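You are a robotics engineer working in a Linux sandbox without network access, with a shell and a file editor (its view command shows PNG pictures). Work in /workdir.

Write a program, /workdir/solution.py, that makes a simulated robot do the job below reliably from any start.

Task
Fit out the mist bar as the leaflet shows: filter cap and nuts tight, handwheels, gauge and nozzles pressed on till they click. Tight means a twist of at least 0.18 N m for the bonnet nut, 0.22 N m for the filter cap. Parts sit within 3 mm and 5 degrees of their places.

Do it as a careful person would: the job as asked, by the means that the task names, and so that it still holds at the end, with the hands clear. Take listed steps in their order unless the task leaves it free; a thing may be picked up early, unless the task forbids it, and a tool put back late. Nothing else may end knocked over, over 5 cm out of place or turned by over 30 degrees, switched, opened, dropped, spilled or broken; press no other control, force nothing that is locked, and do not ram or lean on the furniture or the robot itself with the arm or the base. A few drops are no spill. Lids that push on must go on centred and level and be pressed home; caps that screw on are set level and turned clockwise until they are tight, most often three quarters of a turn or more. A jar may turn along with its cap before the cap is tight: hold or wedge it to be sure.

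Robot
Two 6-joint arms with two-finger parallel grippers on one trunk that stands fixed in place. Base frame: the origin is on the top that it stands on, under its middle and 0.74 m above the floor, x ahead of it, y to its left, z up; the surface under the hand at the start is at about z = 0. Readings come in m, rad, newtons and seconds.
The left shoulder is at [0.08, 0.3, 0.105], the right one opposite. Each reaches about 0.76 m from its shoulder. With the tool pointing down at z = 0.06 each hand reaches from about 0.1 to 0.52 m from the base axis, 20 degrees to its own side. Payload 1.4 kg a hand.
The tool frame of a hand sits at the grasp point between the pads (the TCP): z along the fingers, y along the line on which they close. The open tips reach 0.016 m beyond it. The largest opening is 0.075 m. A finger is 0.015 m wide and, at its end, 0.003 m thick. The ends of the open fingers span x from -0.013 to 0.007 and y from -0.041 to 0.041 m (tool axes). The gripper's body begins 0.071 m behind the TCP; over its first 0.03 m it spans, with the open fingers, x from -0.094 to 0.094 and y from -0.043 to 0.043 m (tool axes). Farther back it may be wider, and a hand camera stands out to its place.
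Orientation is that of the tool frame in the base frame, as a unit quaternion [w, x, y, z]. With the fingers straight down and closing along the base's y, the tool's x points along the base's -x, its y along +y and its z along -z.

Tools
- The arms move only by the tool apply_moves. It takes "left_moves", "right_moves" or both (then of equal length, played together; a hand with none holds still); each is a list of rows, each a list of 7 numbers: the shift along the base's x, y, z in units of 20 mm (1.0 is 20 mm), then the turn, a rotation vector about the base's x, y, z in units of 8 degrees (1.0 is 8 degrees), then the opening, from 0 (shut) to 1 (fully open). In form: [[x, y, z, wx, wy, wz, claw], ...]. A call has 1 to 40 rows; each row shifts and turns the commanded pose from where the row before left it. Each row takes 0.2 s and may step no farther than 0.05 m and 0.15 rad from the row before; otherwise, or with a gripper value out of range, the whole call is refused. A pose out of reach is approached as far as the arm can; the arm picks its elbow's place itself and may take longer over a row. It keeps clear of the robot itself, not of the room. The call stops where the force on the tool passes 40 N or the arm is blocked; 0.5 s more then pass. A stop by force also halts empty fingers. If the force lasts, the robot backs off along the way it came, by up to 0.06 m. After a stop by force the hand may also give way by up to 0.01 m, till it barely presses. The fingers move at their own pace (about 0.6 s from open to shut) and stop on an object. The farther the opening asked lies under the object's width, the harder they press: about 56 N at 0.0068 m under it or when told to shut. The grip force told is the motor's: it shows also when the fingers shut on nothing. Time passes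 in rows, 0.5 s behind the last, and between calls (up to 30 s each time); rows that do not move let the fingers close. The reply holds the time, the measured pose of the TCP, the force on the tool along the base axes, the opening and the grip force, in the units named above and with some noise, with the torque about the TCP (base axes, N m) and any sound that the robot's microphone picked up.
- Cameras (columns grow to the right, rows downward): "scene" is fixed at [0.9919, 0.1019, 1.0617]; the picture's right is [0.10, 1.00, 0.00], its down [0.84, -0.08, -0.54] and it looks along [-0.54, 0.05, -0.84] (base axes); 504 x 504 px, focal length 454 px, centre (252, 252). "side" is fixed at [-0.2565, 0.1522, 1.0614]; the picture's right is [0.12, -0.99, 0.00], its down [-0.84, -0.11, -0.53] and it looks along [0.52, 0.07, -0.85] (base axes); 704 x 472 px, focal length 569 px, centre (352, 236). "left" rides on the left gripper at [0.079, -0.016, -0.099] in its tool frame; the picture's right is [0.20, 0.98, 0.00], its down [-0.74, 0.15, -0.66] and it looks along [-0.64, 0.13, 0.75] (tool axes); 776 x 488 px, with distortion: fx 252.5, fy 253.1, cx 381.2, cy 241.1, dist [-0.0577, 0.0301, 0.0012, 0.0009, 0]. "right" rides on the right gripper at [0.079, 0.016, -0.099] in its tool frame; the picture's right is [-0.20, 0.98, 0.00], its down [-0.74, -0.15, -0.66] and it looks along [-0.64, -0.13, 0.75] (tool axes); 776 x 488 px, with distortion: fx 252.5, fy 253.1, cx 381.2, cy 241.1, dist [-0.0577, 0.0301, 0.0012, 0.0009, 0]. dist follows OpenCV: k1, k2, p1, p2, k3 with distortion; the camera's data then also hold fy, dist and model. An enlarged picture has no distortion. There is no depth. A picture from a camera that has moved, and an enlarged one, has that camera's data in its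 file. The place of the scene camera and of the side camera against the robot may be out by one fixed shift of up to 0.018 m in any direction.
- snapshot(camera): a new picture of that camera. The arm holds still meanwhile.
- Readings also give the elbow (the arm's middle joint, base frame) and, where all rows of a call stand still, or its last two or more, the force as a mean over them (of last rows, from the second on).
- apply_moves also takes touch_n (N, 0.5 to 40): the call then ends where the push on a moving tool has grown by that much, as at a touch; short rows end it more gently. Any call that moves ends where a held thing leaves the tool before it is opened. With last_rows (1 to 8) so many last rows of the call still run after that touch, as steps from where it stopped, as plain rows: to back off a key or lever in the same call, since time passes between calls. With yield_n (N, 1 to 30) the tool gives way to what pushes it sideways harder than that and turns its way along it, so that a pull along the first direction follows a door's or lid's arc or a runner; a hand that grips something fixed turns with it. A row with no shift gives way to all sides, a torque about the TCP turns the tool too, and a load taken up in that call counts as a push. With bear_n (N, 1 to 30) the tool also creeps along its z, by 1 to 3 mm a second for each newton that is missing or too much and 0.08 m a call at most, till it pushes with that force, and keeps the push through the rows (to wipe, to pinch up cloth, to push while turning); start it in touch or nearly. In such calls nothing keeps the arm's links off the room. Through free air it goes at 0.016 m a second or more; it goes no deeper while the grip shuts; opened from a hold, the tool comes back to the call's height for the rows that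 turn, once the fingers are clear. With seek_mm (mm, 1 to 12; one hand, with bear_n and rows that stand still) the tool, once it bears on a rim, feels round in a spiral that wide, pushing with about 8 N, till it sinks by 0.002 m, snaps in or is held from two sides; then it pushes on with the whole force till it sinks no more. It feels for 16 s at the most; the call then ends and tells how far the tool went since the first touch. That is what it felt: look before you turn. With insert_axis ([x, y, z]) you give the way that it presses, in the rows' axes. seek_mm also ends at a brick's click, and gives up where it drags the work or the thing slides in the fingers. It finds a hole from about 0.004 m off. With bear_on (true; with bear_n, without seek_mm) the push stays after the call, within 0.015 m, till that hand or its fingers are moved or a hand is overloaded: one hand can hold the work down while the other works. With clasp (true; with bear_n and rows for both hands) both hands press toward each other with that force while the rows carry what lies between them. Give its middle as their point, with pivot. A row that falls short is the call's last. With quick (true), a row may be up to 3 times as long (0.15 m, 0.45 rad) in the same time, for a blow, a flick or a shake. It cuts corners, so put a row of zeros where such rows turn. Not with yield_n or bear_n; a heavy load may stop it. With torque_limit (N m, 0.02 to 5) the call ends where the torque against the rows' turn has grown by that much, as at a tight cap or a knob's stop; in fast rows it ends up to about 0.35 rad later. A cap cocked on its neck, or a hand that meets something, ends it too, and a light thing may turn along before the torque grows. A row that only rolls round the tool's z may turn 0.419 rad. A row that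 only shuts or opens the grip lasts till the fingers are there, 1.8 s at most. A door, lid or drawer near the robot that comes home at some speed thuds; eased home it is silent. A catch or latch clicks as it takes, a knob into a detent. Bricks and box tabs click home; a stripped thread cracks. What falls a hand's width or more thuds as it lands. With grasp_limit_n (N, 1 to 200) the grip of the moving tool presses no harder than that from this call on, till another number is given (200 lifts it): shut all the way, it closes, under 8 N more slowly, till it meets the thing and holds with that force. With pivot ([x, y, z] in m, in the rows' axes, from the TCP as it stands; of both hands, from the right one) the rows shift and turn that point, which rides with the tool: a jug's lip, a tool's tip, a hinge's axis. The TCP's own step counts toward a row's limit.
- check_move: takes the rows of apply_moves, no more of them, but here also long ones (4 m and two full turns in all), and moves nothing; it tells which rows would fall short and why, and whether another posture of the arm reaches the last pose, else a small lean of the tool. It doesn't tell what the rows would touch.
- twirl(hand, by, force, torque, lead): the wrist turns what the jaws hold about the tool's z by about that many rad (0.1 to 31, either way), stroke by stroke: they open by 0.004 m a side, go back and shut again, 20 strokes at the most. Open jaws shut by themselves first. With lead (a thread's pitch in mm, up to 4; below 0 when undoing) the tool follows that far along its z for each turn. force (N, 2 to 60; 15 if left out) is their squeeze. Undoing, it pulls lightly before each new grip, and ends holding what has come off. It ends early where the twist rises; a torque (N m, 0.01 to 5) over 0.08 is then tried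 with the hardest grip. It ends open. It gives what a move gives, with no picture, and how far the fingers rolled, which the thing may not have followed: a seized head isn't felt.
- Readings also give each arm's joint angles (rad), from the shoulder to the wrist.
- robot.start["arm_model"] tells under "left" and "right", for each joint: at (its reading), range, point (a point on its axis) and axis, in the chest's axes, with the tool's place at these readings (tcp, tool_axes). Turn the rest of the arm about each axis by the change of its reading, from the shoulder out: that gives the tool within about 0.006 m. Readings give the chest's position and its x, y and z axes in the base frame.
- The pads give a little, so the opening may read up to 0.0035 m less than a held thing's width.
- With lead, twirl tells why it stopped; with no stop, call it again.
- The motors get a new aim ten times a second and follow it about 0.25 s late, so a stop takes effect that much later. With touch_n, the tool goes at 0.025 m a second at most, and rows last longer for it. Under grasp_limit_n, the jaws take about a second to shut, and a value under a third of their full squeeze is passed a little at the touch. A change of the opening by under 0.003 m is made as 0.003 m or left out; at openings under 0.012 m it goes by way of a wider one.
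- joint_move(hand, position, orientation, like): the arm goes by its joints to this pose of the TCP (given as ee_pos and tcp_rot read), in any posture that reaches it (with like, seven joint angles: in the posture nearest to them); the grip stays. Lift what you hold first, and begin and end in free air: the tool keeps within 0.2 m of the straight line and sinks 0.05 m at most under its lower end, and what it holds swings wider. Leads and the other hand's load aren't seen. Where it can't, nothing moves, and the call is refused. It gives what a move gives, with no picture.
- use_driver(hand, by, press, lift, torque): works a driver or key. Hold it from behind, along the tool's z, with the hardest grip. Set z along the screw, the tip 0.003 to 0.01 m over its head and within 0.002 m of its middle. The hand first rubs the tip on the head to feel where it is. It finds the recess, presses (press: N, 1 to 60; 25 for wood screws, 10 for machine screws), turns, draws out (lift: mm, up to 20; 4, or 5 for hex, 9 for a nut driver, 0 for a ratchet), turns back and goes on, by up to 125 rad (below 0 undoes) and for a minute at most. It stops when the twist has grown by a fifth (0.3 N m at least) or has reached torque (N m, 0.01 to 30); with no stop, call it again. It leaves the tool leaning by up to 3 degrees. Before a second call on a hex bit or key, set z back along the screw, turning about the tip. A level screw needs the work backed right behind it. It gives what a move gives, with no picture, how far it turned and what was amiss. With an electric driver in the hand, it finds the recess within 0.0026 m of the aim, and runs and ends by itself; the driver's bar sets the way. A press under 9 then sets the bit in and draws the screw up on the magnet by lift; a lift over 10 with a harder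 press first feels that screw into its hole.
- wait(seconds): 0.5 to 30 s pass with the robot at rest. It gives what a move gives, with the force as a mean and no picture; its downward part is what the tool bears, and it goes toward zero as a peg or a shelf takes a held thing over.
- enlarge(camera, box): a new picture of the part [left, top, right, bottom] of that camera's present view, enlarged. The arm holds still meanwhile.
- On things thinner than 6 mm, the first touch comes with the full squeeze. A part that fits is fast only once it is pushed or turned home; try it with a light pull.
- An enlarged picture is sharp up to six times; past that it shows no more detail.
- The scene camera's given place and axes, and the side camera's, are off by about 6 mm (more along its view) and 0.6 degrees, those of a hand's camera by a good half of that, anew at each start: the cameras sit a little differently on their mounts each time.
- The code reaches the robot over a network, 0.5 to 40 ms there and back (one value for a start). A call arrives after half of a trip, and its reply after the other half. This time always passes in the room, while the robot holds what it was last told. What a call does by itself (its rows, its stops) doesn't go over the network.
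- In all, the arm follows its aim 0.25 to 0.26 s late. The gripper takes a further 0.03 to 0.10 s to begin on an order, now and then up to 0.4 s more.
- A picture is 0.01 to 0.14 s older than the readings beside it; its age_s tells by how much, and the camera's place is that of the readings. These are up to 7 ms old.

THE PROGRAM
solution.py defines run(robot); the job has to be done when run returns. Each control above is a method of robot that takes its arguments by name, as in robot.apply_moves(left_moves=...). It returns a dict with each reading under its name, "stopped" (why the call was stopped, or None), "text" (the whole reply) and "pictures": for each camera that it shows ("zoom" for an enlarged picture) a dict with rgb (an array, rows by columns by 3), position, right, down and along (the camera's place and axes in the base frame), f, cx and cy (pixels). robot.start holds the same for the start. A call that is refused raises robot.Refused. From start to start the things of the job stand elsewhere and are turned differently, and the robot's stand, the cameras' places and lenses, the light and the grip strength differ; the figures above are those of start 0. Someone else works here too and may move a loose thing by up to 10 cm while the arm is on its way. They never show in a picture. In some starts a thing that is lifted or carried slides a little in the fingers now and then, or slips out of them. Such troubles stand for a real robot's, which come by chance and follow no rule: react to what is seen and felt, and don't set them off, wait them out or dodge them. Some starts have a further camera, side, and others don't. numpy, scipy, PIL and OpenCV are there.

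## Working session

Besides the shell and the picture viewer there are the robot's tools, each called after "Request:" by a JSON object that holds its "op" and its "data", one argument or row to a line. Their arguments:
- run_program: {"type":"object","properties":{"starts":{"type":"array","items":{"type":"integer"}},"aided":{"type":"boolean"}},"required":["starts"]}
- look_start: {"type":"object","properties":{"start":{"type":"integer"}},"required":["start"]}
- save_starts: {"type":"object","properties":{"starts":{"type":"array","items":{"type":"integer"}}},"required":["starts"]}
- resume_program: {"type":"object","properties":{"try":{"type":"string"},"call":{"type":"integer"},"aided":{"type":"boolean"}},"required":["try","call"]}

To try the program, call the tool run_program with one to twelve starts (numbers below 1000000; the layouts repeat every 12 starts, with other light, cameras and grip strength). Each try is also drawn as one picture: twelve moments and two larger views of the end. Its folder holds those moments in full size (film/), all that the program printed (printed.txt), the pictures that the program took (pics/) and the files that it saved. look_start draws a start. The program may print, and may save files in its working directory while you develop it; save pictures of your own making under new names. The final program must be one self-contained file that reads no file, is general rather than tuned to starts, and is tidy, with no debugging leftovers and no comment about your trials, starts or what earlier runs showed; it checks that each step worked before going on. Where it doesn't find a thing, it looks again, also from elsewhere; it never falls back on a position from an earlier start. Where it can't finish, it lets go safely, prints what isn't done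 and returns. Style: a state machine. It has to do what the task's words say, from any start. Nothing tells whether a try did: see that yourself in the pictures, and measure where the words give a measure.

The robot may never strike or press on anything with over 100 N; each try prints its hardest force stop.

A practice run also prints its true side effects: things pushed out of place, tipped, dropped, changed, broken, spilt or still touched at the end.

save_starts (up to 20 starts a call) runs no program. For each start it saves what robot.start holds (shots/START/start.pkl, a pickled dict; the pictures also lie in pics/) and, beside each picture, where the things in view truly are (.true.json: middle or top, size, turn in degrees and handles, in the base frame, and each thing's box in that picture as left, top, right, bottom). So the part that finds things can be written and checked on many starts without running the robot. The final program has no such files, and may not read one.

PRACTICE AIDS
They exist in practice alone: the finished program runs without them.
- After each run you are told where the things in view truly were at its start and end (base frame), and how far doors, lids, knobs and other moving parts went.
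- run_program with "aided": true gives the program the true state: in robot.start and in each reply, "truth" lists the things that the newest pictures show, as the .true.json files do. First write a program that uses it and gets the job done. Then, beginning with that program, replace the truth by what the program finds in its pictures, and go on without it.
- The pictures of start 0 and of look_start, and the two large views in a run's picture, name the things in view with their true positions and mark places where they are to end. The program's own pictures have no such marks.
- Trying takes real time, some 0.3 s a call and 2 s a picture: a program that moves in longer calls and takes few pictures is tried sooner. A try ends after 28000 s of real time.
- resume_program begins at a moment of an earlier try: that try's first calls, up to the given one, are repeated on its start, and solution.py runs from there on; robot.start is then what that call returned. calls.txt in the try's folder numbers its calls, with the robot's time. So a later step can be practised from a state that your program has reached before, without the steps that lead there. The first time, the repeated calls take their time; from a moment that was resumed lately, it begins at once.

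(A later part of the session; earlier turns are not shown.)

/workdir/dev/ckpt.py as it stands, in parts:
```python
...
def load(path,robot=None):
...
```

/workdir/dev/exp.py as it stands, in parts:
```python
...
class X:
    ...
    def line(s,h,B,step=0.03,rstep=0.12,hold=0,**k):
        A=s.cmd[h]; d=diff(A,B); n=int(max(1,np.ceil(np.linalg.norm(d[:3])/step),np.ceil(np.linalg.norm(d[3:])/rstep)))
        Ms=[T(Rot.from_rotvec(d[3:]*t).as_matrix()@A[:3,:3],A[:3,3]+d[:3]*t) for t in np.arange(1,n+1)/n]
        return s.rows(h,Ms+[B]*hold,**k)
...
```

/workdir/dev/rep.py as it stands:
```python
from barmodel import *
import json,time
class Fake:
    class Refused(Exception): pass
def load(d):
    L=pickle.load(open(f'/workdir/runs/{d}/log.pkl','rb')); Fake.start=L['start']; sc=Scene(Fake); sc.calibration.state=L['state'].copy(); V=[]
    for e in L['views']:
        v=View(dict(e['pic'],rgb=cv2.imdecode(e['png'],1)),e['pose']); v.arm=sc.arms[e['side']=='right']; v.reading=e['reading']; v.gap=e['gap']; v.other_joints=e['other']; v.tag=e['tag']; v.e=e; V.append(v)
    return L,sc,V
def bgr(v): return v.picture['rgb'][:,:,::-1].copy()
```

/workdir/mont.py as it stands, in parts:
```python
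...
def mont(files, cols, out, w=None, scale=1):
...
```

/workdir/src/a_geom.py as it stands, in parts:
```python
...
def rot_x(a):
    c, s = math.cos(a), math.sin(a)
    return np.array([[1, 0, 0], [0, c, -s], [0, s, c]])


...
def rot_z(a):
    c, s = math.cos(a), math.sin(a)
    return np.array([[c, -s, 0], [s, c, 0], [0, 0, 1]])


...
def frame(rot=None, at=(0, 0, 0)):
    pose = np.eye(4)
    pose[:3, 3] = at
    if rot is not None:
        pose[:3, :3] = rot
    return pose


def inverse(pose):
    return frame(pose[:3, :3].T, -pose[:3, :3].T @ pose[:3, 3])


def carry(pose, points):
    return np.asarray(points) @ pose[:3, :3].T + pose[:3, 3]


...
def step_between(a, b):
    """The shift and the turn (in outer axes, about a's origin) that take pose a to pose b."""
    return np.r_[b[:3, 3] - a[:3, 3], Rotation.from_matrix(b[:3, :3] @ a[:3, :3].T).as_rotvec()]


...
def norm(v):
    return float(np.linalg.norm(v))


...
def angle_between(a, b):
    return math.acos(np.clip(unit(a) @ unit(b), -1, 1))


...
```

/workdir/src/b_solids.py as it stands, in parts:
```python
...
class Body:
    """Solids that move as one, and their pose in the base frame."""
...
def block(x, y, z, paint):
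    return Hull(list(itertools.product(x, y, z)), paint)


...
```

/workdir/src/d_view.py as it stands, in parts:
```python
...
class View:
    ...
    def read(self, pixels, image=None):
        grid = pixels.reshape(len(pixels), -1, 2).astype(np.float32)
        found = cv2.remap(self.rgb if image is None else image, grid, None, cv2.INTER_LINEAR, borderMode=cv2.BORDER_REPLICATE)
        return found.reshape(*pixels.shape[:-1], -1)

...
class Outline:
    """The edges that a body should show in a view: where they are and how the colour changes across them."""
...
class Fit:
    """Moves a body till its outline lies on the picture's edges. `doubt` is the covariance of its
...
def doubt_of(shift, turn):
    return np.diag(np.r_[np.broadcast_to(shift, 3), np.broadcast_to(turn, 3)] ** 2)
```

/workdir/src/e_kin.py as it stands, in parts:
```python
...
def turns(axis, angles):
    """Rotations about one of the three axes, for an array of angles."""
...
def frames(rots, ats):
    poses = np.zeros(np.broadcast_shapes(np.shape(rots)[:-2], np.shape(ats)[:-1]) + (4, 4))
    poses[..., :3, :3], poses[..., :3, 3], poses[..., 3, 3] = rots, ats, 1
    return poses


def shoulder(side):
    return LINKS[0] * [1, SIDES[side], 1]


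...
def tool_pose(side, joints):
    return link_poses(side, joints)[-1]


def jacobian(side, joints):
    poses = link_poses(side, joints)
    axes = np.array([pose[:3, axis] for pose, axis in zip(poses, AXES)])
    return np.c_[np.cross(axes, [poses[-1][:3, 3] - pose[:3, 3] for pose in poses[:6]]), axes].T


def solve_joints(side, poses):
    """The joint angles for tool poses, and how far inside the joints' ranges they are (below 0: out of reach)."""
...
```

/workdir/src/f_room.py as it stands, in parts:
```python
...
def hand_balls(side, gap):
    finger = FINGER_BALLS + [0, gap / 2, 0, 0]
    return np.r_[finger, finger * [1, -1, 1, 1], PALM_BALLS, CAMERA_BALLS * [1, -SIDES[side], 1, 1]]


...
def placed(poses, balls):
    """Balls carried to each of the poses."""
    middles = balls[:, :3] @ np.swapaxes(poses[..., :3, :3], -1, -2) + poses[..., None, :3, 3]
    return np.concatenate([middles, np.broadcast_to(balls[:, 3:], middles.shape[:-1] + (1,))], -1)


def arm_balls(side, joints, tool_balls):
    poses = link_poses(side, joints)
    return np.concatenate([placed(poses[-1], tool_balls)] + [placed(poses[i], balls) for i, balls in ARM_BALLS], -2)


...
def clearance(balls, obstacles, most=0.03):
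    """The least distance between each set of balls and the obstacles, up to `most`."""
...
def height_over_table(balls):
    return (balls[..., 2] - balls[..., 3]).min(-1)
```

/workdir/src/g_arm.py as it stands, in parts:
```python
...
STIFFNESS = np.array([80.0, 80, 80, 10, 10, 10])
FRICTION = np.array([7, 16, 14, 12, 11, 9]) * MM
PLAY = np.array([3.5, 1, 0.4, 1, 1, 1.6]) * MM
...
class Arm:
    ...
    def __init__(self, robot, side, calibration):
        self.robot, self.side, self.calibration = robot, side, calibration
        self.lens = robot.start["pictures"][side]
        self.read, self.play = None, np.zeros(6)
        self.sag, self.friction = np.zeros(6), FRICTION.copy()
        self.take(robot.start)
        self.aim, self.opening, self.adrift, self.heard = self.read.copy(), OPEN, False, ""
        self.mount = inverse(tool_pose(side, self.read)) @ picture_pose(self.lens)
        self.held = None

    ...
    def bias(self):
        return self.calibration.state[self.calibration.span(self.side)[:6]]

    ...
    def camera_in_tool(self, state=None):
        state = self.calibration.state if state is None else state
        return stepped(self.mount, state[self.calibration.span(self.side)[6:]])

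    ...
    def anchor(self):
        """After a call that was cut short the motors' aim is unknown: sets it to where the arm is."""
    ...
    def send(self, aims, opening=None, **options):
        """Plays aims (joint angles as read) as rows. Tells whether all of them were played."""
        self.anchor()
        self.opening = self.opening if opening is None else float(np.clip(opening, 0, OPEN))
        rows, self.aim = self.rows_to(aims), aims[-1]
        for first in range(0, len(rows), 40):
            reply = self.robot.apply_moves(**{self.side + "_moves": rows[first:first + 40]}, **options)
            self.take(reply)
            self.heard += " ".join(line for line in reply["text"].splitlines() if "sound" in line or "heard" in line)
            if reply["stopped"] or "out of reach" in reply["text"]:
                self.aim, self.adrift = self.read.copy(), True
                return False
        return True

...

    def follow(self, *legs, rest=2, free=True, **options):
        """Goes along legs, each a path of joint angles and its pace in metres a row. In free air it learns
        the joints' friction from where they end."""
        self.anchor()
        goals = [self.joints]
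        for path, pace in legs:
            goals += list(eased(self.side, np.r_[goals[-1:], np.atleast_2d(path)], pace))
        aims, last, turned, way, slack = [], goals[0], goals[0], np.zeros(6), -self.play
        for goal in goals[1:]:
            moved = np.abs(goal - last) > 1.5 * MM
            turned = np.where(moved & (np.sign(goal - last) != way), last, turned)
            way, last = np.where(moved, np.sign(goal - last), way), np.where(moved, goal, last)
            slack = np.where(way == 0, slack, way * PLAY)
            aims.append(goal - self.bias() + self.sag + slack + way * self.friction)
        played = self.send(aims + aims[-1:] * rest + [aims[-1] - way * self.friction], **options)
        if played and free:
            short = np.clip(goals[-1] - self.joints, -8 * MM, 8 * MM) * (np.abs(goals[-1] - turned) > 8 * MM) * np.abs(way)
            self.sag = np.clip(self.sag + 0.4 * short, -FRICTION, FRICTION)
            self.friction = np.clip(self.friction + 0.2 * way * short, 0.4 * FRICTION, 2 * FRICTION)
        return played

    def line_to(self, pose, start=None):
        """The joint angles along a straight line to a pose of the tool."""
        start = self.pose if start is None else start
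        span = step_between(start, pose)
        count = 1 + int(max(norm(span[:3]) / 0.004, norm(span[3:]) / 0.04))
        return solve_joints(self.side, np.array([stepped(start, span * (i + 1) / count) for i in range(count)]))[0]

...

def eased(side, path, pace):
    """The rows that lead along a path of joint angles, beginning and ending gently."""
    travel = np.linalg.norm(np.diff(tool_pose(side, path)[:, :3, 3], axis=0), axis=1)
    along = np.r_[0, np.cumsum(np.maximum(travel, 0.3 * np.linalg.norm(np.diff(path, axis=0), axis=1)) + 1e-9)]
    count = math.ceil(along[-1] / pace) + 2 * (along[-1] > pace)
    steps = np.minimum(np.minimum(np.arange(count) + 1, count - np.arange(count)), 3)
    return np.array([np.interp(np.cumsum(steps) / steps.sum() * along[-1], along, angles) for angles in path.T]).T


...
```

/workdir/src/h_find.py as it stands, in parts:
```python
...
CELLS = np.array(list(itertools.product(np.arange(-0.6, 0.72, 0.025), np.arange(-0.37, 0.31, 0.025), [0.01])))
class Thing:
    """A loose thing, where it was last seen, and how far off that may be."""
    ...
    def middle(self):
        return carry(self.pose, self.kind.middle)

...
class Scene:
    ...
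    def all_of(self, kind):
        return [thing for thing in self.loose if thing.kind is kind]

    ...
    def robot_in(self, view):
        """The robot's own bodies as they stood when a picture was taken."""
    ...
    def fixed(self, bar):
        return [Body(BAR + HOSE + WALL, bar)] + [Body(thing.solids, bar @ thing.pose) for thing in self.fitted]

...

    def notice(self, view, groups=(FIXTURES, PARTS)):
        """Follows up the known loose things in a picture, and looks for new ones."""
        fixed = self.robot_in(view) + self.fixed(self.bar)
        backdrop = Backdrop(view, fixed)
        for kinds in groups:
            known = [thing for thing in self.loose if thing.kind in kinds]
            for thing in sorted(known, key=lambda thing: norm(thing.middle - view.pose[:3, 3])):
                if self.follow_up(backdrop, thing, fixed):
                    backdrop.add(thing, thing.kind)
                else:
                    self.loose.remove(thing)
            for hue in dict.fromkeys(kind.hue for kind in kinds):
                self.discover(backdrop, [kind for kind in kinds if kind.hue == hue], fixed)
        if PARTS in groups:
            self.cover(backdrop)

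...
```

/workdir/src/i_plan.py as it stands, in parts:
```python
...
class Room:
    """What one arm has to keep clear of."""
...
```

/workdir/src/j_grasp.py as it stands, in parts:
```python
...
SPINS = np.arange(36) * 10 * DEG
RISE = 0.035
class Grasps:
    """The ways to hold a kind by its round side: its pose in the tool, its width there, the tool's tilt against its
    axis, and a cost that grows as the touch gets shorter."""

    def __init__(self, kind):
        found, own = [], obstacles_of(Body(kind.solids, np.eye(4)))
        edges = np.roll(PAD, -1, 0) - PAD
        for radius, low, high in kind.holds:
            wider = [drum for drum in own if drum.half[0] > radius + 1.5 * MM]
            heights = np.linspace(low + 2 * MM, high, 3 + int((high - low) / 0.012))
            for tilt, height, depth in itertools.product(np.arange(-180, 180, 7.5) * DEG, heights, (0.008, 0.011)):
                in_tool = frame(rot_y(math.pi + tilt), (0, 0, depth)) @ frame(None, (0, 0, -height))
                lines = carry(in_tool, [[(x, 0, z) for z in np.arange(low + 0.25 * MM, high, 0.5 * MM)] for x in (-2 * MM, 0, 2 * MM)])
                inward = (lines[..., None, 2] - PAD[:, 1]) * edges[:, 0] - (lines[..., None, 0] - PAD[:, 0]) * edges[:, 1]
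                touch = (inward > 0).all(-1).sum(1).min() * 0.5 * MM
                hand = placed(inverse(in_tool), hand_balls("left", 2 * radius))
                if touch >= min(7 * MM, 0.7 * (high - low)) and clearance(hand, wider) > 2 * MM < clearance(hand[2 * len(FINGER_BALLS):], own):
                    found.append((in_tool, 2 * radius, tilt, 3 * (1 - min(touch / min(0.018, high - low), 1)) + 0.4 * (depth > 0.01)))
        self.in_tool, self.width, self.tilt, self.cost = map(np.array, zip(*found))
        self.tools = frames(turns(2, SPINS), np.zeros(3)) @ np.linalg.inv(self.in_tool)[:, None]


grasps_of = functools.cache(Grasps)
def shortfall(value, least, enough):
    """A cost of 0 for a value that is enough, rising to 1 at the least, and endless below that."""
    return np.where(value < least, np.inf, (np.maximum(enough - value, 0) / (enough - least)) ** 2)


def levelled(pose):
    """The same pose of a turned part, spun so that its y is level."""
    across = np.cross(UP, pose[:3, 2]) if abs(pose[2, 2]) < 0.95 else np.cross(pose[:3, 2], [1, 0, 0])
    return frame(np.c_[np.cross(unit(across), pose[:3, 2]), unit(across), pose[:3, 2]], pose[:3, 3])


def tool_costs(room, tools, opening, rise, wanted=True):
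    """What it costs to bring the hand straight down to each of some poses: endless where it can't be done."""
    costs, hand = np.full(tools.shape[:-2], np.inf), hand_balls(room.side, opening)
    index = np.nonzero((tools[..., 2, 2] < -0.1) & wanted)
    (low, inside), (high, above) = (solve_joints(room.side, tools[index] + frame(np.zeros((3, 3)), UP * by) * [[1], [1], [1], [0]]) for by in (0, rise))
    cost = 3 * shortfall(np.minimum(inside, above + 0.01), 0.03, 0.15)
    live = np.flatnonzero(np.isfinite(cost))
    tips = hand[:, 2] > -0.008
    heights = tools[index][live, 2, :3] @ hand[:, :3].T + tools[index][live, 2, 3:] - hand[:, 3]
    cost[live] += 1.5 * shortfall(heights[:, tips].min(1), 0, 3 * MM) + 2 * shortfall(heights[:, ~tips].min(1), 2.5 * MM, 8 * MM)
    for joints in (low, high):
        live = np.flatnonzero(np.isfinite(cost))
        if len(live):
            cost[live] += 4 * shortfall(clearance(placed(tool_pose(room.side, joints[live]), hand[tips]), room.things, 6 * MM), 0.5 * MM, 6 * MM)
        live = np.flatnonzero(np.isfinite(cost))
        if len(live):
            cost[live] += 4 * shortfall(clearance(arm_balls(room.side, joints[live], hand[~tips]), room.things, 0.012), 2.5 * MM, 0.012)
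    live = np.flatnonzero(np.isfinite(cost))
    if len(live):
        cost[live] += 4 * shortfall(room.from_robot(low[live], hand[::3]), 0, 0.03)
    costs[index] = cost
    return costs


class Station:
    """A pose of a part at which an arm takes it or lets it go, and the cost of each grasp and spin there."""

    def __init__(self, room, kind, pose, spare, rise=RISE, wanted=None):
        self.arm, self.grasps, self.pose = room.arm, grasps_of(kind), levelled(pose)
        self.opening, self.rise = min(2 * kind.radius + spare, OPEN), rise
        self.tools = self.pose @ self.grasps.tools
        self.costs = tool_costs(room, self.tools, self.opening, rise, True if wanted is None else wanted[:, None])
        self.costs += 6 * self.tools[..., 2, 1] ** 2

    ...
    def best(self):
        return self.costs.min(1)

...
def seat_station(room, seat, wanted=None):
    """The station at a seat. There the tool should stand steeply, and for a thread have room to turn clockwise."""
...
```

```bash
cd /workdir && ls src dev/scene*.pkl && cat > dev/t23.py <<'EOF'
"""Direct pick->seat feasibility on the saved scenes."""
import os; os.environ['OMP_NUM_THREADS']=os.environ['OPENBLAS_NUM_THREADS']='1'
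from rep import *
import ckpt
def scene_of(s):
    sc=ckpt.load(f'/workdir/dev/scene{s}.pkl',Fake); sc.floor=0
    for a in sc.arms: a.read=PARKED.copy()
    for k in FIXTURES+PARTS:
        for t in sorted(sc.all_of(k),key=lambda t:-t.sightings)[k.count:]: sc.loose.remove(t)
    return sc
if __name__=='__main__':
  t0=time.time(); print({k.name:len(grasps_of(k).cost) for k in PARTS},round(time.time()-t0,1))
  for s in map(int,sys.argv[1:]):
    sc=scene_of(s); t0=time.time(); line=[]
    for step in STEPS:
        for seat in step:
            opts=[]
            for arm in sc.arms:
                S=seat_station(Room(sc,arm),seat)
                for t in sc.all_of(seat.kind):
                    if np.isfinite(S.best).any():
                        P=Station(Room(sc,arm,[t]),t.kind,t.pose,.012,wanted=np.isfinite(S.best)); c=P.best+S.best+P.grasps.cost; g=np.argmin(c); opts.append((c[g],arm.side[0],P.grasps.tilt[g]/DEG,t,P.best[g],S.best[g]))
            if not opts: line.append(seat.kind.name[-6:]+' none'); continue
            c,a,tilt,t,pc,scost=min(opts,key=lambda o:o[0]); line.append(f'{seat.kind.name[-5:]} {a} {tilt:.0f} {pc:.0f}+{scost:.0f}' if np.isfinite(c) else f'{seat.kind.name[-5:]} X{np.round(t.middle[:2],2)}')
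            sc.loose.remove(t); sc.fitted.append(Thing(seat.kind,seat.pose))
    print(s,round(time.time()-t0),' | '.join(line))
EOF
cd dev; (python3 t23.py 0 1 2 7 > /tmp/a.txt 2>&1 &) ; python3 t23.py 4 5 8 11; sleep 8; cat /tmp/a.txt
```

```text
dev/scene0.pkl
dev/scene1.pkl
dev/scene11.pkl
dev/scene2.pkl
dev/scene4.pkl
dev/scene5.pkl
dev/scene7.pkl
dev/scene8.pkl

src:
a_geom.py
b_solids.py
c_models.py
d_view.py
e_kin.py
f_room.py
g_arm.py
h_find.py
i_plan.py
j_grasp.py
k_survey.py
{'handwheel': 337, 'blue nozzle': 376, 'orange nozzle': 376, 'filter screen': 718, 'cartridge': 269, 'gauge': 337, 'sealing ring': 280, 'filter cap': 430, 'bonnet nut': 334} 1.0
4 3 creen l 22 0+0 |  ring l 15 0+1 | r cap r 22 0+0 | ridge r 0 0+0 | ridge r 0 0+0 | ridge r 38 0+1 | ridge X[ 0.5  -0.41] | t nut r 0 0+0 | t nut X[ 0.49 -0.31] | t nut X[ 0.59 -0.3 ] | t nut X[ 0.61 -0.41] | wheel r 0 0+0 | wheel r 0 1+0 | wheel r 0 1+0 | wheel r -7 0+0 | gauge X[ 0.55 -0.41] | ozzle r 52 1+2 | ozzle X[ 0.54 -0.55] | ozzle X[ 0.54 -0.72] | ozzle X[ 0.5  -0.55]
5 6 creen l 22 0+0 |  ring r 0 0+1 | r cap r 7 0+0 | ridge r 22 0+0 | ridge r 30 0+1 | ridge X[ 0.78 -0.25] | ridge X[ 0.83 -0.28] | t nut r 0 0+0 | t nut r 7 0+0 | t nut r 15 0+0 | t nut r 22 1+1 | wheel r 0 0+0 | wheel r 0 1+0 | wheel r 15 0+0 | wheel r 22 0+0 | gauge r 38 0+1 | ozzle r 52 0+2 | ozzle X[ 0.75 -0.3 ] | ozzle X[ 0.64 -0.53] | ozzle X[ 0.57 -0.2 ]
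8 3 creen r 15 0+0 |  ring X[0.44 0.01] | r cap r 30 0+1 | ridge r 0 0+0 | ridge r 0 0+0 | ridge r 0 0+0 | ridge r 45 0+2 | t nut r 0 0+0 | t nut r 0 0+0 | t nut r 0 0+0 | t nut r 38 0+1 | wheel r 0 1+0 | wheel r 0 1+0 | wheel r 0 0+0 | wheel r 45 1+2 | gauge l 45 0+2 | ozzle r 68 0+4 | ozzle X[ 0.57 -0.72] | ozzle X[ 0.48 -0.75] | ozzle X[ 0.47 -0.47]
11 7 creen l 15 0+0 |  ring r 0 0+1 | r cap r 15 0+0 | ridge r 0 0+0 | ridge r -7 0+0 | ridge r 45 0+2 | ridge X[ 0.78 -0.47] | t nut r 0 0+0 | t nut r 0 0+0 | t nut r 0 0+0 | t nut r 7 1+0 | wheel r 0 1+0 | wheel r -15 0+0 | wheel r -15 0+0 | dwheel none | gauge r -7 0+0 | ozzle X[ 0.53 -0.35] | ozzle X[ 0.65 -0.29] | ozzle X[ 0.43 -0.42] | ozzle X[ 0.42 -0.52]
{'handwheel': 337, 'blue nozzle': 376, 'orange nozzle': 376, 'filter screen': 718, 'cartridge': 269, 'gauge': 337, 'sealing ring': 280, 'filter cap': 430, 'bonnet nut': 334} 1.0
0 6 screen none |  ring l 60 2+4 | r cap l 45 0+2 | ridge l -15 0+0 | ridge l 15 0+0 | ridge r 22 0+0 | ridge l 22 0+0 | t nut l 15 0+0 | t nut l 7 0+0 | t nut l 7 0+0 | t nut l 7 2+0 | wheel l -15 0+0 | wheel l -7 0+0 | wheel l 0 0+0 | wheel l 0 1+0 | gauge l 60 1+3 | ozzle l -60 0+3 | ozzle r 60 0+3 | ozzle X[ 0.42 -0.01] | nozzle none
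1 4 screen none |  ring l 15 0+1 | r cap l 22 0+0 | ridge l 0 0+0 | ridge l -7 0+0 | ridge l 0 0+0 | ridge r 30 0+1 | t nut l 0 0+0 | t nut l 0 0+0 | t nut l 0 0+0 | t nut l 0 1+0 | wheel l 0 0+0 | wheel l 0 0+0 | wheel l 0 0+0 | wheel l -22 0+0 | gauge l 0 0+0 | ozzle l 60 2+3 | ozzle l 52 0+2 | ozzle X[ 0.49 -0.01] | ozzle r -45 0+2
2 6 creen l 30 0+1 |  ring X[0.78 0.32] | r cap l 38 0+1 | ridge l -7 0+0 | ridge l -7 0+0 | ridge l 22 0+0 | ridge l -15 1+0 | t nut l 15 0+0 | t nut l 7 0+0 | t nut l 38 0+1 | t nut X[0.02 0.36] | wheel l -7 0+0 | wheel l 0 1+0 | wheel l -7 0+0 | wheel l 38 1+1 | gauge l 38 0+1 | ozzle l 68 3+3 | ozzle l -45 1+2 | ozzle r -52 1+3 | ozzle r -52 0+2
7 6 creen l 38 0+1 |  ring X[0.76 0.36] | r cap X[0.73 0.52] | ridge l -7 0+0 | ridge l -22 0+0 | ridge l 30 0+1 | ridge l -15 1+0 | t nut l 15 0+0 | t nut l 7 0+0 | t nut l 0 0+0 | t nut l 0 1+0 | wheel l -7 0+0 | wheel l 0 1+0 | wheel l 0 1+0 | wheel l 15 0+0 | gauge l 30 0+1 | ozzle l -45 0+2 | ozzle X[ 0.38 -0.13] | ozzle r 82 3+5 | ozzle l -45 0+2
```

```bash
cd /workdir && python3 - <<'EOF'
import json,numpy as np
for s in range(12):
    T={}
    import glob
    for f in glob.glob(f'shots/{s}/pics/*.true.json'):
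        for x in json.load(open(f))['things']: T[(x['name'],tuple(x['centre']))]=x
    out=[]
    for x in T.values():
        c=np.array(x['centre']); r=min(np.hypot(c[0]-.06,c[1]-y) for y in (.3,-.3))
        if r>.62 or r<.16: out.append(f"{x['name'].split()[-1]} {r:.3f}")
    print(s,len(T),out, [ (x['name'],x['tilt']) for x in T.values() if x['tilt']>3 and 'nozzle' not in x['name']])
EOF
```

```text
0 16 ['ring 0.690', 'nut 0.119'] []
1 16 ['cartridge 0.127', 'nut 0.104', 'handwheel 0.089'] []
2 16 ['cartridge 0.104', 'ring 0.739', 'nut 0.103'] []
3 16 ['nut 0.145', 'nut 0.633'] []
4 16 ['cartridge 0.146', 'nozzle 0.634', 'nut 0.141'] []
5 16 ['cartridge 0.768', 'cartridge 0.727', 'nozzle 0.690', 'nozzle 0.631'] []
6 16 ['cartridge 0.630', 'nozzle 0.152', 'handwheel 0.157'] []
7 16 ['cartridge 0.098', 'cartridge 0.158', 'ring 0.701', 'nut 0.115'] []
8 16 ['cartridge 0.637', 'nut 0.131', 'nozzle 0.670'] []
9 16 ['cartridge 0.144', 'ring 0.741'] []
10 16 ['cartridge 0.650', 'cartridge 0.701'] []
11 16 ['cartridge 0.755', 'cartridge 0.627', 'handwheel 0.122'] []
```

```bash
cd /workdir && python3 - <<'EOF'
p='/workdir/src/g_arm.py'; s=open(p).read()
a=s.index('    def follow(self'); b=s.index('    def line_to')
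s=s[:a]+'''    def follow(self, *legs, rest=2, free=True, push=(0,) * 6, **options):
        """Goes along legs, each a path of joint angles and its pace in metres a row, while its push (a force, and
        its moment about the base's origin) changes to the one given. In free air it learns the joints' friction."""
        self.anchor()
        goals, push = [self.joints], np.array(push, float)
        for path, pace in legs:
            goals += list(eased(self.side, np.r_[goals[-1:], np.atleast_2d(path)], pace))
        ramp = 1 + int(norm(push[:3] - self.push[:3]) / 3)
        goals += goals[-1:] * max(ramp + 1 - len(goals), 0)
        aims, last, turned, way, slack = [], goals[0], goals[0], np.zeros(6), -self.play
        for row, goal in enumerate(goals[1:], 1):
            moved = np.abs(goal - last) > 1.5 * MM
            turned = np.where(moved & (np.sign(goal - last) != way), last, turned)
            way, last = np.where(moved, np.sign(goal - last), way), np.where(moved, goal, last)
            slack = np.where(way == 0, slack, way * PLAY)
            force, moment = np.split(self.push + (push - self.push) * min(row / ramp, 1), 2)
            load = jacobian(self.side, goal).T @ np.r_[force, moment - np.cross(tool_pose(self.side, goal)[:3, 3], force)]
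            aims.append(goal - self.bias() + self.sag + slack + way * self.friction + load / STIFFNESS)
        self.push, self.way = push, way
        played = self.send(aims + aims[-1:] * rest + [aims[-1] - way * self.friction * free], **options)
        if played and free:
            short = np.clip(goals[-1] - self.joints, -8 * MM, 8 * MM) * (np.abs(goals[-1] - turned) > 8 * MM) * np.abs(way)
            self.sag = np.clip(self.sag + 0.4 * short, -FRICTION, FRICTION)
            self.friction = np.clip(self.friction + 0.2 * way * short, 0.4 * FRICTION, 2 * FRICTION)
        return played

    def exerted(self):
        """The force and the torque (about the TCP) that the joints' springs put on the tool beyond their friction."""
        torques = STIFFNESS * (self.aim - self.read - self.sag - self.way * self.friction)
        return np.linalg.lstsq(jacobian(self.side, self.joints).T, torques, rcond=1e-3)[0]

'''+s[b:]
s=s.replace("self.sag, self.friction = np.zeros(6), FRICTION.copy()","self.sag, self.friction, self.push, self.way = np.zeros(6), FRICTION.copy(), np.zeros(6), np.zeros(6)")
s=s.replace("                self.aim, self.adrift = self.read.copy(), True\n","                note('cut short:', reply['stopped'], [l for l in reply['text'].splitlines() if 'reach' in l])  #D\n                self.aim, self.adrift, self.push = self.read.copy(), True, np.zeros(6)\n")
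s=s.replace('''def eased(side''','''def pushing(point, force, twist=0.0):
    """A downward push at a point, with a clockwise twist."""
    return -np.r_[force * UP, np.cross(point, force * UP) + twist * UP]


def eased(side''')
open(p,'w').write(s)

p='/workdir/src/d_view.py'; s=open(p).read()
s+='''

def doubt_about(axes, body, shift, turn):
    """The doubt of a body's pose that may shift along the axes of some frame and turn about them."""
    rot = axes[:3, :3]
    spread = np.block([[rot, np.cross(rot.T, body[:3, 3] - axes[:3, 3]).T], [np.zeros((3, 3)), rot]])
    return spread @ doubt_of(shift, turn) @ spread.T
'''
open(p,'w').write(s)

p='/workdir/src/h_find.py'; s=open(p).read()
s=s.replace('''    def notice(self, view''','''    def see_held(self, view):
        """Fits the held part to a view. Tells whether that worked."""
        arm, held = view.arm, view.arm.held
        tool = view.pose @ inverse(arm.camera_in_tool())
        others = self.robot_in(view)[:-1] + self.fixed(self.bar) + self.loose
        pose = tool @ held.in_tool
        for wide in (1, 3):
            doubt = doubt_about(tool @ frame(None, (0, 0, 0.009)), pose, np.array([1.5 * wide, 0.5, 1.5 * wide]) * MM, np.array([1, 4 * wide, 1]) * DEG)
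            fit = Fit(view, Body(held.solids, pose), others, doubt, 3 * MM * wide)
            note('held', wide, round(fit.match, 2), round(fit.points), step_between(held.in_tool, inverse(tool) @ fit.pose) * 1e3)  #D
            shot(view, 'held', [Body(held.solids, fit.pose)], others)  #D
            if fit.match > 0.45 and fit.points > 15:
                held.in_tool = inverse(tool) @ fit.pose
                return True
        return False

    def notice(self, view''')
open(p,'w').write(s)

p='/workdir/src/j_grasp.py'; s=open(p).read()
s=s.replace("(solve_joints(room.side, tools[index] + frame(np.zeros((3, 3)), UP * by) * [[1], [1], [1], [0]]) for by in (0, rise))","(solve_joints(room.side, frame(None, UP * by) @ tools[index]) for by in (0, rise))")
s+='''

class Move:
    """A part, and the grasp with which one arm takes it from one station to another (a seat, or a place on the table)."""

    def __init__(self, thing, pick, put, seat=None):
        self.thing, self.arm, self.pick, self.put, self.seat = thing, pick.arm, pick, put, seat
        costs = pick.best + put.best + pick.grasps.cost
        for arm, tool in thing.failures:
            costs += 3 * (arm is self.arm) * np.exp(-np.linalg.norm(pick.tools[np.arange(len(costs)), pick.costs.argmin(1), :3, :3] - tool[:3, :3], axis=(1, 2)) ** 2 / 0.3)
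        self.grasp = np.argmin(costs)
        self.cost = costs[self.grasp]


def pick_station(scene, arm, thing):
    """The station at which a part lies. The fingers open less widely where they are short of room."""
    room = Room(scene, arm, [thing])
    roomy = Station(room, thing.kind, thing.pose, 0.013)
    if (roomy.best < 1).sum() > 0.2 * len(roomy.best):
        return roomy
    tight = Station(room, thing.kind, thing.pose, 0.006)
    tight.costs += 2
    return min(roomy, tight, key=lambda station: -np.exp(-station.best / 3).sum())


def free_places(scene, thing, chance, count):
    """Poses in which a part could be laid on a clear, well seen bit of the table, the handiest first."""
    cells = carry(scene.bar, CELLS[scene.unseen < 0.3]) * [1, 1, 0]
    room = Room(scene, scene.arms[0], [thing])
    space = clearance(np.c_[cells + [0, 0, 0.015], np.zeros(len(cells))][:, None], room.things + room.robot + room.foot, 0.1) - thing.kind.reach
    out = np.array([np.linalg.norm(cells[:, :2] - shoulder(side)[:2], axis=1) for side in SIDES])
    handy = (space > 0.02) & (np.abs(out - 0.39).min(0) < 0.13) & (out.min(0) > 0.2) & (cells[:, 0] > 0.12)
    costs = 3 * shortfall(space, 0, 0.06) + 3 * np.linalg.norm(cells - thing.middle, axis=1) + chance.uniform(0, 1.5, len(cells))
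    for index in itertools.islice(itertools.cycle(np.flatnonzero(handy)[np.argsort(costs[handy])][:count]), count):
        rest = thing.kind.rests[-chance.integers(2)]
        yield frame(rot_z(chance.uniform(-math.pi, math.pi)), cells[index]) @ rest @ frame(None, -thing.kind.middle * 0), costs[index] / 2


def plan_move(scene, seat, chance):
    """The best move that brings a part to a seat, or to a place from which that can be done."""
    puts = [seat_station(Room(scene, arm), seat) for arm in scene.arms]
    puts = [put for put in puts if np.isfinite(put.best).any()]
    picks = [(thing, pick_station(scene, arm, thing)) for thing in scene.all_of(seat.kind) for arm in scene.arms]
    picks = sorted(((thing, pick) for thing, pick in picks if np.isfinite(pick.best).any()), key=lambda pair: pair[1].best.min())
    moves = [Move(thing, pick, put, seat) for thing, pick in picks for put in puts if put.arm is pick.arm]
    for thing, pick in picks[:2]:
        for pose, cost in free_places(scene, thing, chance, 40):
            if min((move.cost for move in moves), default=np.inf) < 11:
                break
            move = Move(thing, pick, Station(Room(scene, pick.arm, [thing]), thing.kind, pose, 0.01, wanted=np.isfinite(pick.best)))
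            if np.isfinite(move.cost):
                onward = [Move(Thing(thing.kind, pose), Station(Room(scene, put.arm, [thing]), thing.kind, pose, 0.013, wanted=np.isfinite(put.best)), put)
                          for put in puts]
                unturned = abs(pose[2, 2]) < 0.5 > -thing.pose[2, 2] or pose[2, 2] < -0.5
                move.cost += cost + 3 + min([later.cost for later in onward] + [np.inf if unturned else 30])
                moves.append(move)
    best = min(moves, key=lambda move: move.cost, default=None)
    return best if best and np.isfinite(best.cost) else None
'''
s=s.replace(" @ rest @ frame(None, -thing.kind.middle * 0), costs[index] / 2"," @ frame(None, -carry(rest, thing.kind.middle) * [1, 1, 0]) @ rest, costs[index] / 2")
s=s.replace("unturned = abs(pose[2, 2]) < 0.5 > -thing.pose[2, 2] or pose[2, 2] < -0.5","righting = thing.pose[2, 2] < -0.5 < pose[2, 2]").replace("[np.inf if unturned else 30]","[30 if righting else np.inf]")
open(p,'w').write(s)
EOF
cat > dev/lib.py <<'EOF'
import glob,sys,pickle,os
os.environ['OMP_NUM_THREADS']=os.environ['OPENBLAS_NUM_THREADS']='1'
sys.path[:0]=['/workdir/dev','/workdir']
class DBG: log=None; spy=None; shots=[]; n=0
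def note(*a):
    if DBG.log:
        f=lambda x: np.array2string(np.round(x,1),separator=' ',max_line_width=200).replace('  ',' ').replace('  ',' ').replace('[ ','[') if isinstance(x,np.ndarray) else f'{x:.3g}' if isinstance(x,float) else str(x)
        DBG.log.write(f'{DBG.spy.n} t{DBG.spy.t:.0f} '+' '.join(map(f,a))+'\n'); DBG.log.flush()
def shot(view,tag,bodies=(),others=()):
    if DBG.log:
        im=view.picture['rgb'][:,:,::-1].copy()
        for b in bodies:
            for p in Outline(view,b,list(others),7.0).pixels: cv2.circle(im,tuple(int(v) for v in p*8),9,(255,0,255),-1,cv2.LINE_AA,3)
        cv2.putText(im,f'{DBG.spy.n} {tag}',(5,22),0,.8,(0,0,255),2); cv2.imwrite(f's{DBG.spy.n:04d}_{tag}.jpg',im)
for _f in sorted(glob.glob('/workdir/src/*.py')): exec(compile(open(_f).read(),_f,'exec'))
cv2.setNumThreads(1)
np.set_printoptions(precision=4,suppress=True,linewidth=170)
EOF
cat > dev/t24.py <<'EOF'
from t23 import *
for s in map(int,sys.argv[1:]):
    sc=scene_of(s); t0=time.time(); line=[]; ch=np.random.default_rng(0)
    for step in STEPS:
        for seat in step:
            txt=seat.kind.name[-5:]
            for k in range(3):
                m=plan_move(sc,seat,ch)
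                if m is None: txt+=' X'; break
                if m.seat is None or m.cost>6: txt+=f' {m.arm.side[0]}{m.pick.grasps.tilt[m.grasp]/DEG:.0f}:{m.cost:.0f}'
                if m.seat: sc.loose.remove(m.thing); break
                m.thing.pose=m.put.pose
            sc.fitted.append(Thing(seat.kind,seat.pose))
            if len(txt)>5: line.append(txt)
    print(s,round(time.time()-t0),' | '.join(line))
EOF
cd dev; (python3 t24.py 0 1 2 7 > /tmp/a.txt 2>&1 &) ; python3 t24.py 4 5 8 11; sleep 5; cat /tmp/a.txt
```

```text
4 6 ridge X | t nut X | t nut X | t nut X | gauge X | ozzle X | ozzle X | ozzle r-82:11
5 9 ridge X | ridge X | ozzle X | ozzle X | ozzle X
8 5  ring X | ozzle r-38:11 | ozzle X | ozzle r105:7
11 11 ridge X | wheel X | ozzle r112:10 | ozzle r-98:7 | ozzle r128:8 | ozzle r90:9
0 11 creen X | ozzle r105:8 | ozzle X
1 6 creen X | ozzle r112:10 r82:6
2 9  ring X | t nut X | ozzle l68:8
7 9  ring X | r cap X | ozzle r98:7 | ozzle r-38:7
```

```bash
cd /workdir/dev && cat > t25.py <<'EOF'
from t23 import *
for s in map(int,sys.argv[1:]):
    sc=scene_of(s); line=[]
    for t in sc.loose:
        if t.kind in PARTS:
            b=[pick_station(sc,a,t).best.min() for a in sc.arms]
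            if min(b)>4:
                side=min(SIDES,key=lambda sd:norm(t.middle-shoulder(sd))); d=(t.middle-shoulder(side))[:2]
                line.append(f'{t.kind.name[-6:]} r{norm(d):.2f} a{angle_between(d,t.pose[:2,2])/DEG*t.lying:.0f} c{min(b):.0f} bar{np.round(carry(inverse(sc.bar),t.middle)*1e3).astype(int)} s{t.sightings}')
    print(s,[len(sc.all_of(k)) for k in (BLUE,ORANGE)],' | '.join(line))
EOF
python3 t25.py 0 1 2 4 5 7 8 11; cd ..; python3 - <<'EOF'
import json,numpy as np
for s in range(12):
    out=[]
    for x in json.load(open(f'shots/{s}/pics/000_scene.true.json'))['things']:
        if 'nozzle' in x['name']:
            c=np.array(x['centre']); y=min((.3,-.3),key=lambda y:np.hypot(c[0]-.06,c[1]-y)); out.append(f"{np.hypot(c[0]-.06,c[1]-y):.2f}")
    print(s,out,end='; ')
EOF
```

```text
0 [1, 2] 
1 [2, 2] 
2 [2, 2] et nut r0.07 a51 cinf bar[ 233 -387   18] s0 | g ring r0.72 a0 cinf bar[-275  184   31] s0
4 [2, 2] nozzle r0.54 a68 cinf bar[347 191   9] s9 | et nut r0.43 a0 cinf bar[109 143   8] s10 | nozzle r0.64 a140 cinf bar[517 197   9] s7 | tridge r0.45 a0 cinf bar[207 149  29] s7 | et nut r0.53 a178 cinf bar[ 99 236  19] s8 | et nut r0.56 a176 cinf bar[210 260  18] s6 | gauge r0.50 a0 cinf bar[207 205  24] s5
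5 [2, 2] nozzle r0.69 a176 cinf bar[345 173   9] s8 | nozzle r0.63 a104 cinf bar[436 -65   9] s7 | tridge r0.73 a0 cinf bar[333 234  28] s8 | tridge r0.77 a0 cinf bar[382 245  28] s7 | nozzle r0.52 a149 c7 bar[148 113  11] s1
7 [2, 2] nozzle r0.36 a171 cinf bar[336 218   9] s7 | er cap r0.70 a0 cinf bar[-367    8   17] s10 | g ring r0.70 a0 cinf bar[-276  139   31] s1
8 [2, 2] nozzle r0.67 a30 cinf bar[427 232   9] s6 | nozzle r0.62 a131 c5 bar[450 142  10] s6 | g ring r0.48 a0 cinf bar[-308   86    3] s0
11 [2, 2] tridge r0.74 a0 cinf bar[539 148  29] s6
0 ['0.29', '0.45', '0.33']; 1 ['0.37', '0.32', '0.52']; 2 ['0.18', '0.24', '0.27']; 3 ['0.25', '0.42', '0.29']; 4 ['0.51', '0.63', '0.54']; 5 ['0.43', '0.69', '0.63']; 6 ['0.15', '0.56', '0.41']; 7 ['0.29', '0.36', '0.32']; 8 ['0.45', '0.62', '0.67']; 9 ['0.44', '0.26', '0.33']; 10 ['0.55', '0.54', '0.52']; 11 ['0.48', '0.60', '0.40']; 
```

```bash
cd /workdir && python3 - <<'EOF'
p='/workdir/src/j_grasp.py'; s=open(p).read()
s=s.replace('''found.append((in_tool, 2 * radius, tilt, 3 *''','''found.append((in_tool, 2 * radius, height, tilt, 3 *''')
s=s.replace('''        self.in_tool, self.width, self.tilt, self.cost = map(np.array, zip(*found))
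        self.tools = frames(turns(2, SPINS), np.zeros(3)) @ np.linalg.inv(self.in_tool)[:, None]
''','''        self.in_tool, self.width, self.height, self.tilt, self.cost = map(np.array, zip(*found))

    def tools(self, skew):
        """The tool's pose against the part for each grasp and spin. With a skew the fingers come at a slant, and
        turn the part into line as they close."""
        pinch = frames(np.eye(3), self.height[:, None] * UP)
        slanted = pinch @ frame(rot_x(skew)) @ np.linalg.inv(self.in_tool @ pinch)
        return frames(turns(2, SPINS), np.zeros(3)) @ slanted[:, None]
''')
s=s.replace("its width there, the tool's tilt against its\n    axis,","the width and height at which it\n    is pinched, the tool's tilt against its axis,")
s=s.replace("rise=RISE, wanted=None):\n        self.arm, self.grasps, self.pose = room.arm, grasps_of(kind), levelled(pose)","rise=RISE, wanted=None, skew=0.0):\n        self.arm, self.grasps, self.pose, self.skew = room.arm, grasps_of(kind), levelled(pose), skew")
s=s.replace("self.tools = self.pose @ self.grasps.tools\n","self.tools = self.pose @ self.grasps.tools(skew)\n")
a=s.index('def pick_station'); b=s.index('def free_places')
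s=s[:a]+'''def pick_station(scene, arm, thing):
    """The station at which a part lies. The fingers open less widely where they are short of room, and come at a
    slant where the arm can't reach otherwise."""
    room, kind = Room(scene, arm, [thing]), thing.kind
    options = [Station(room, kind, thing.pose, 0.013)]
    if (options[0].best < 1).mean() < 0.2:
        options.append(Station(room, kind, thing.pose, 0.006))
        options[-1].costs += 2
    if min(option.best.min() for option in options) > 7 and kind is not RING and 0.45 < norm(thing.middle - shoulder(arm.side)) < 0.82:
        for skew, sign in itertools.product((12, 24, 36, 48, 60) if kind.height > 3 * kind.radius else (12,), (DEG, -DEG)):
            options.append(Station(Room(scene, arm), kind, thing.pose, 0.016 + skew * 0.7 * MM, skew=skew * sign))
            options[-1].costs += 3 + skew / 12
    return min(options, key=lambda station: -np.exp(-station.best / 2).sum())


'''+s[b:]
s=s.replace("for put in puts if put.arm is pick.arm]","for put in puts if put.arm is pick.arm and not pick.skew]")
open(p,'w').write(s)
EOF
cd dev; python3 t25.py 4 5 7 8 11 | cut -c1-420
```

```text
4 [2, 2] nozzle r0.54 a68 c9 bar[347 191   9] s9 | et nut r0.43 a0 cinf bar[109 143   8] s10 | nozzle r0.64 a140 cinf bar[517 197   9] s7 | tridge r0.45 a0 cinf bar[207 149  29] s7 | et nut r0.53 a178 cinf bar[ 99 236  19] s8 | et nut r0.56 a176 cinf bar[210 260  18] s6 | gauge r0.50 a0 cinf bar[207 205  24] s5
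5 [2, 2] nozzle r0.69 a176 cinf bar[345 173   9] s8 | nozzle r0.63 a104 c8 bar[436 -65   9] s7 | tridge r0.73 a0 c6 bar[333 234  28] s8 | tridge r0.77 a0 cinf bar[382 245  28] s7 | nozzle r0.52 a149 c7 bar[148 113  11] s1
7 [2, 2] nozzle r0.36 a171 c9 bar[336 218   9] s7 | er cap r0.70 a0 cinf bar[-367    8   17] s10 | g ring r0.70 a0 cinf bar[-276  139   31] s1
8 [2, 2] nozzle r0.67 a30 cinf bar[427 232   9] s6 | nozzle r0.62 a131 c5 bar[450 142  10] s6 | g ring r0.48 a0 cinf bar[-308   86    3] s0
11 [2, 2] tridge r0.74 a0 c8 bar[539 148  29] s6
```

```bash
cd /workdir/dev && cat > topview.py <<'EOF'
from rep import *
def top(sc,centre,half=.42,px=420,hands=()):
    im=np.full((px,px,3),235,np.uint8); k=px/2/half
    P=lambda p:(int(px/2-(p[1]-centre[1])*k),int(px/2-(p[0]-centre[0])*k))
    R=Room(sc,sc.arms[0])
    for o in sorted(R.things+R.foot+R.robot[:5],key=lambda o:o.pose[2,3]+o.extent[2]):
        h=o.half[[0,-2,-1]]
        pts=np.array(list(itertools.product(*zip(-h,h)))) if len(o.half)==3 else np.array([(h[0]*math.cos(a),h[0]*math.sin(a),z) for a in np.arange(12)*math.pi/6 for z in(-h[2],h[2])])
        z=min(o.pose[2,3]+o.extent[2],.12)/.12
        cv2.fillConvexPoly(im,cv2.convexHull(np.array([P(p) for p in carry(o.pose,pts)])),(int(200-160*z),int(200-120*z),int(200-40*z)))
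    for t in sc.loose:
        if t.kind in PARTS: cv2.putText(im,t.kind.name.split()[-1][:3],P(t.middle),0,.35,(0,90,0))
    for side in SIDES:
        for r in (.465,.68): cv2.circle(im,P(shoulder(side)),int(r*k),(255,150,150),1)
        cv2.circle(im,P(shoulder(side)),4,(255,0,0),-1)
    for balls in hands:
        for b in balls: cv2.circle(im,P(b),max(1,int(b[3]*k)),(0,0,0),1)
    return im
EOF
cat > t26.py <<'EOF'
from t23 import *
from topview import top
ims=[]
for s in (4,5,7,8):
    sc=scene_of(s); ims.append(top(sc,(.42,.25 if s==7 else -.35),.45,480))
    for t in sc.loose:
        if t.kind in PARTS and t.sightings>0 and min(norm((t.middle-shoulder(sd))[:2]) for sd in SIDES)>.6:
            arm=min(sc.arms,key=lambda a:norm(t.middle-shoulder(a.side)))
            if pick_station(sc,arm,t).best.min()<12: continue
            room=Room(sc,arm,[t]); out=[]
            for skew in (0,12,-12,24,-24,36,-36,48,-48,60,-60):
                T=(levelled(t.pose)@grasps_of(t.kind).tools(skew*DEG)).reshape(-1,4,4); q,m=solve_joints(arm.side,T); T,q=T[m>.03],q[m>.03]; n1=len(T)
                hand=hand_balls(arm.side,min(2*t.kind.radius+.016+abs(skew)*.0007,OPEN)); ok=height_over_table(placed(T,hand))>0 if n1 else []
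                n2=int(np.sum(ok)); out.append(f'{skew}:{n1}/{n2}'+(f'/{clearance(arm_balls(arm.side,q[ok],hand),room.things).max()*1e3:.0f}' if n2 else ''))
            print(s,t.kind.name,np.round(t.middle,2),' '.join(out))
os.path.exists('../v/m.png') and os.remove('../v/m.png'); mont(ims,2,'/workdir/v/m.png')
EOF
python3 t26.py
```

```text
4 orange nozzle [ 0.54 -0.72  0.01] 0:1884/7/9 12:1519/0 -12:1965/7/2 24:947/0 -24:2018/10/5 36:564/0 -36:1785/9/-2 48:379/0 -48:1705/9/-9 60:235/0 -60:1665/12/-3
5 orange nozzle [ 0.75 -0.3   0.01] 0:1669/3/-18 12:1628/3/-6 -12:1570/3/-2 24:1421/3/-5 -24:1354/2/-11 36:1275/1/-1 -36:1150/0 48:995/0 -48:745/0 60:208/0 -60:3/0
5 cartridge [ 0.83 -0.28  0.03] 0:87/0 12:92/0 -12:87/0 24:93/0 -24:93/0 36:106/5/-11 -36:110/0 48:127/14/-9 -48:135/0 60:196/13/-9 -60:192/12/-4
7 filter cap [0.73 0.52 0.02] 0:551/0 12:558/0 -12:567/0 24:623/4/24 -24:618/11/25 36:728/4/25 -36:790/4/28 48:1301/0 -48:1299/0 60:2186/0 -60:2225/0
7 sealing ring [0.76 0.36 0.03] 0:429/6/-0 12:434/31/-6 -12:437/1/-5 24:486/65/-9 -24:483/28/-7 36:565/30/-11 -36:575/14/-10 48:963/0 -48:960/0 60:1540/0 -60:1544/0
8 orange nozzle [ 0.57 -0.72  0.01] 0:1778/0 12:1905/0 -12:1445/0 24:1739/1/-13 -24:904/0 36:1483/0 -36:444/0 48:1235/0 -48:190/0 60:1003/0 -60:50/0
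```

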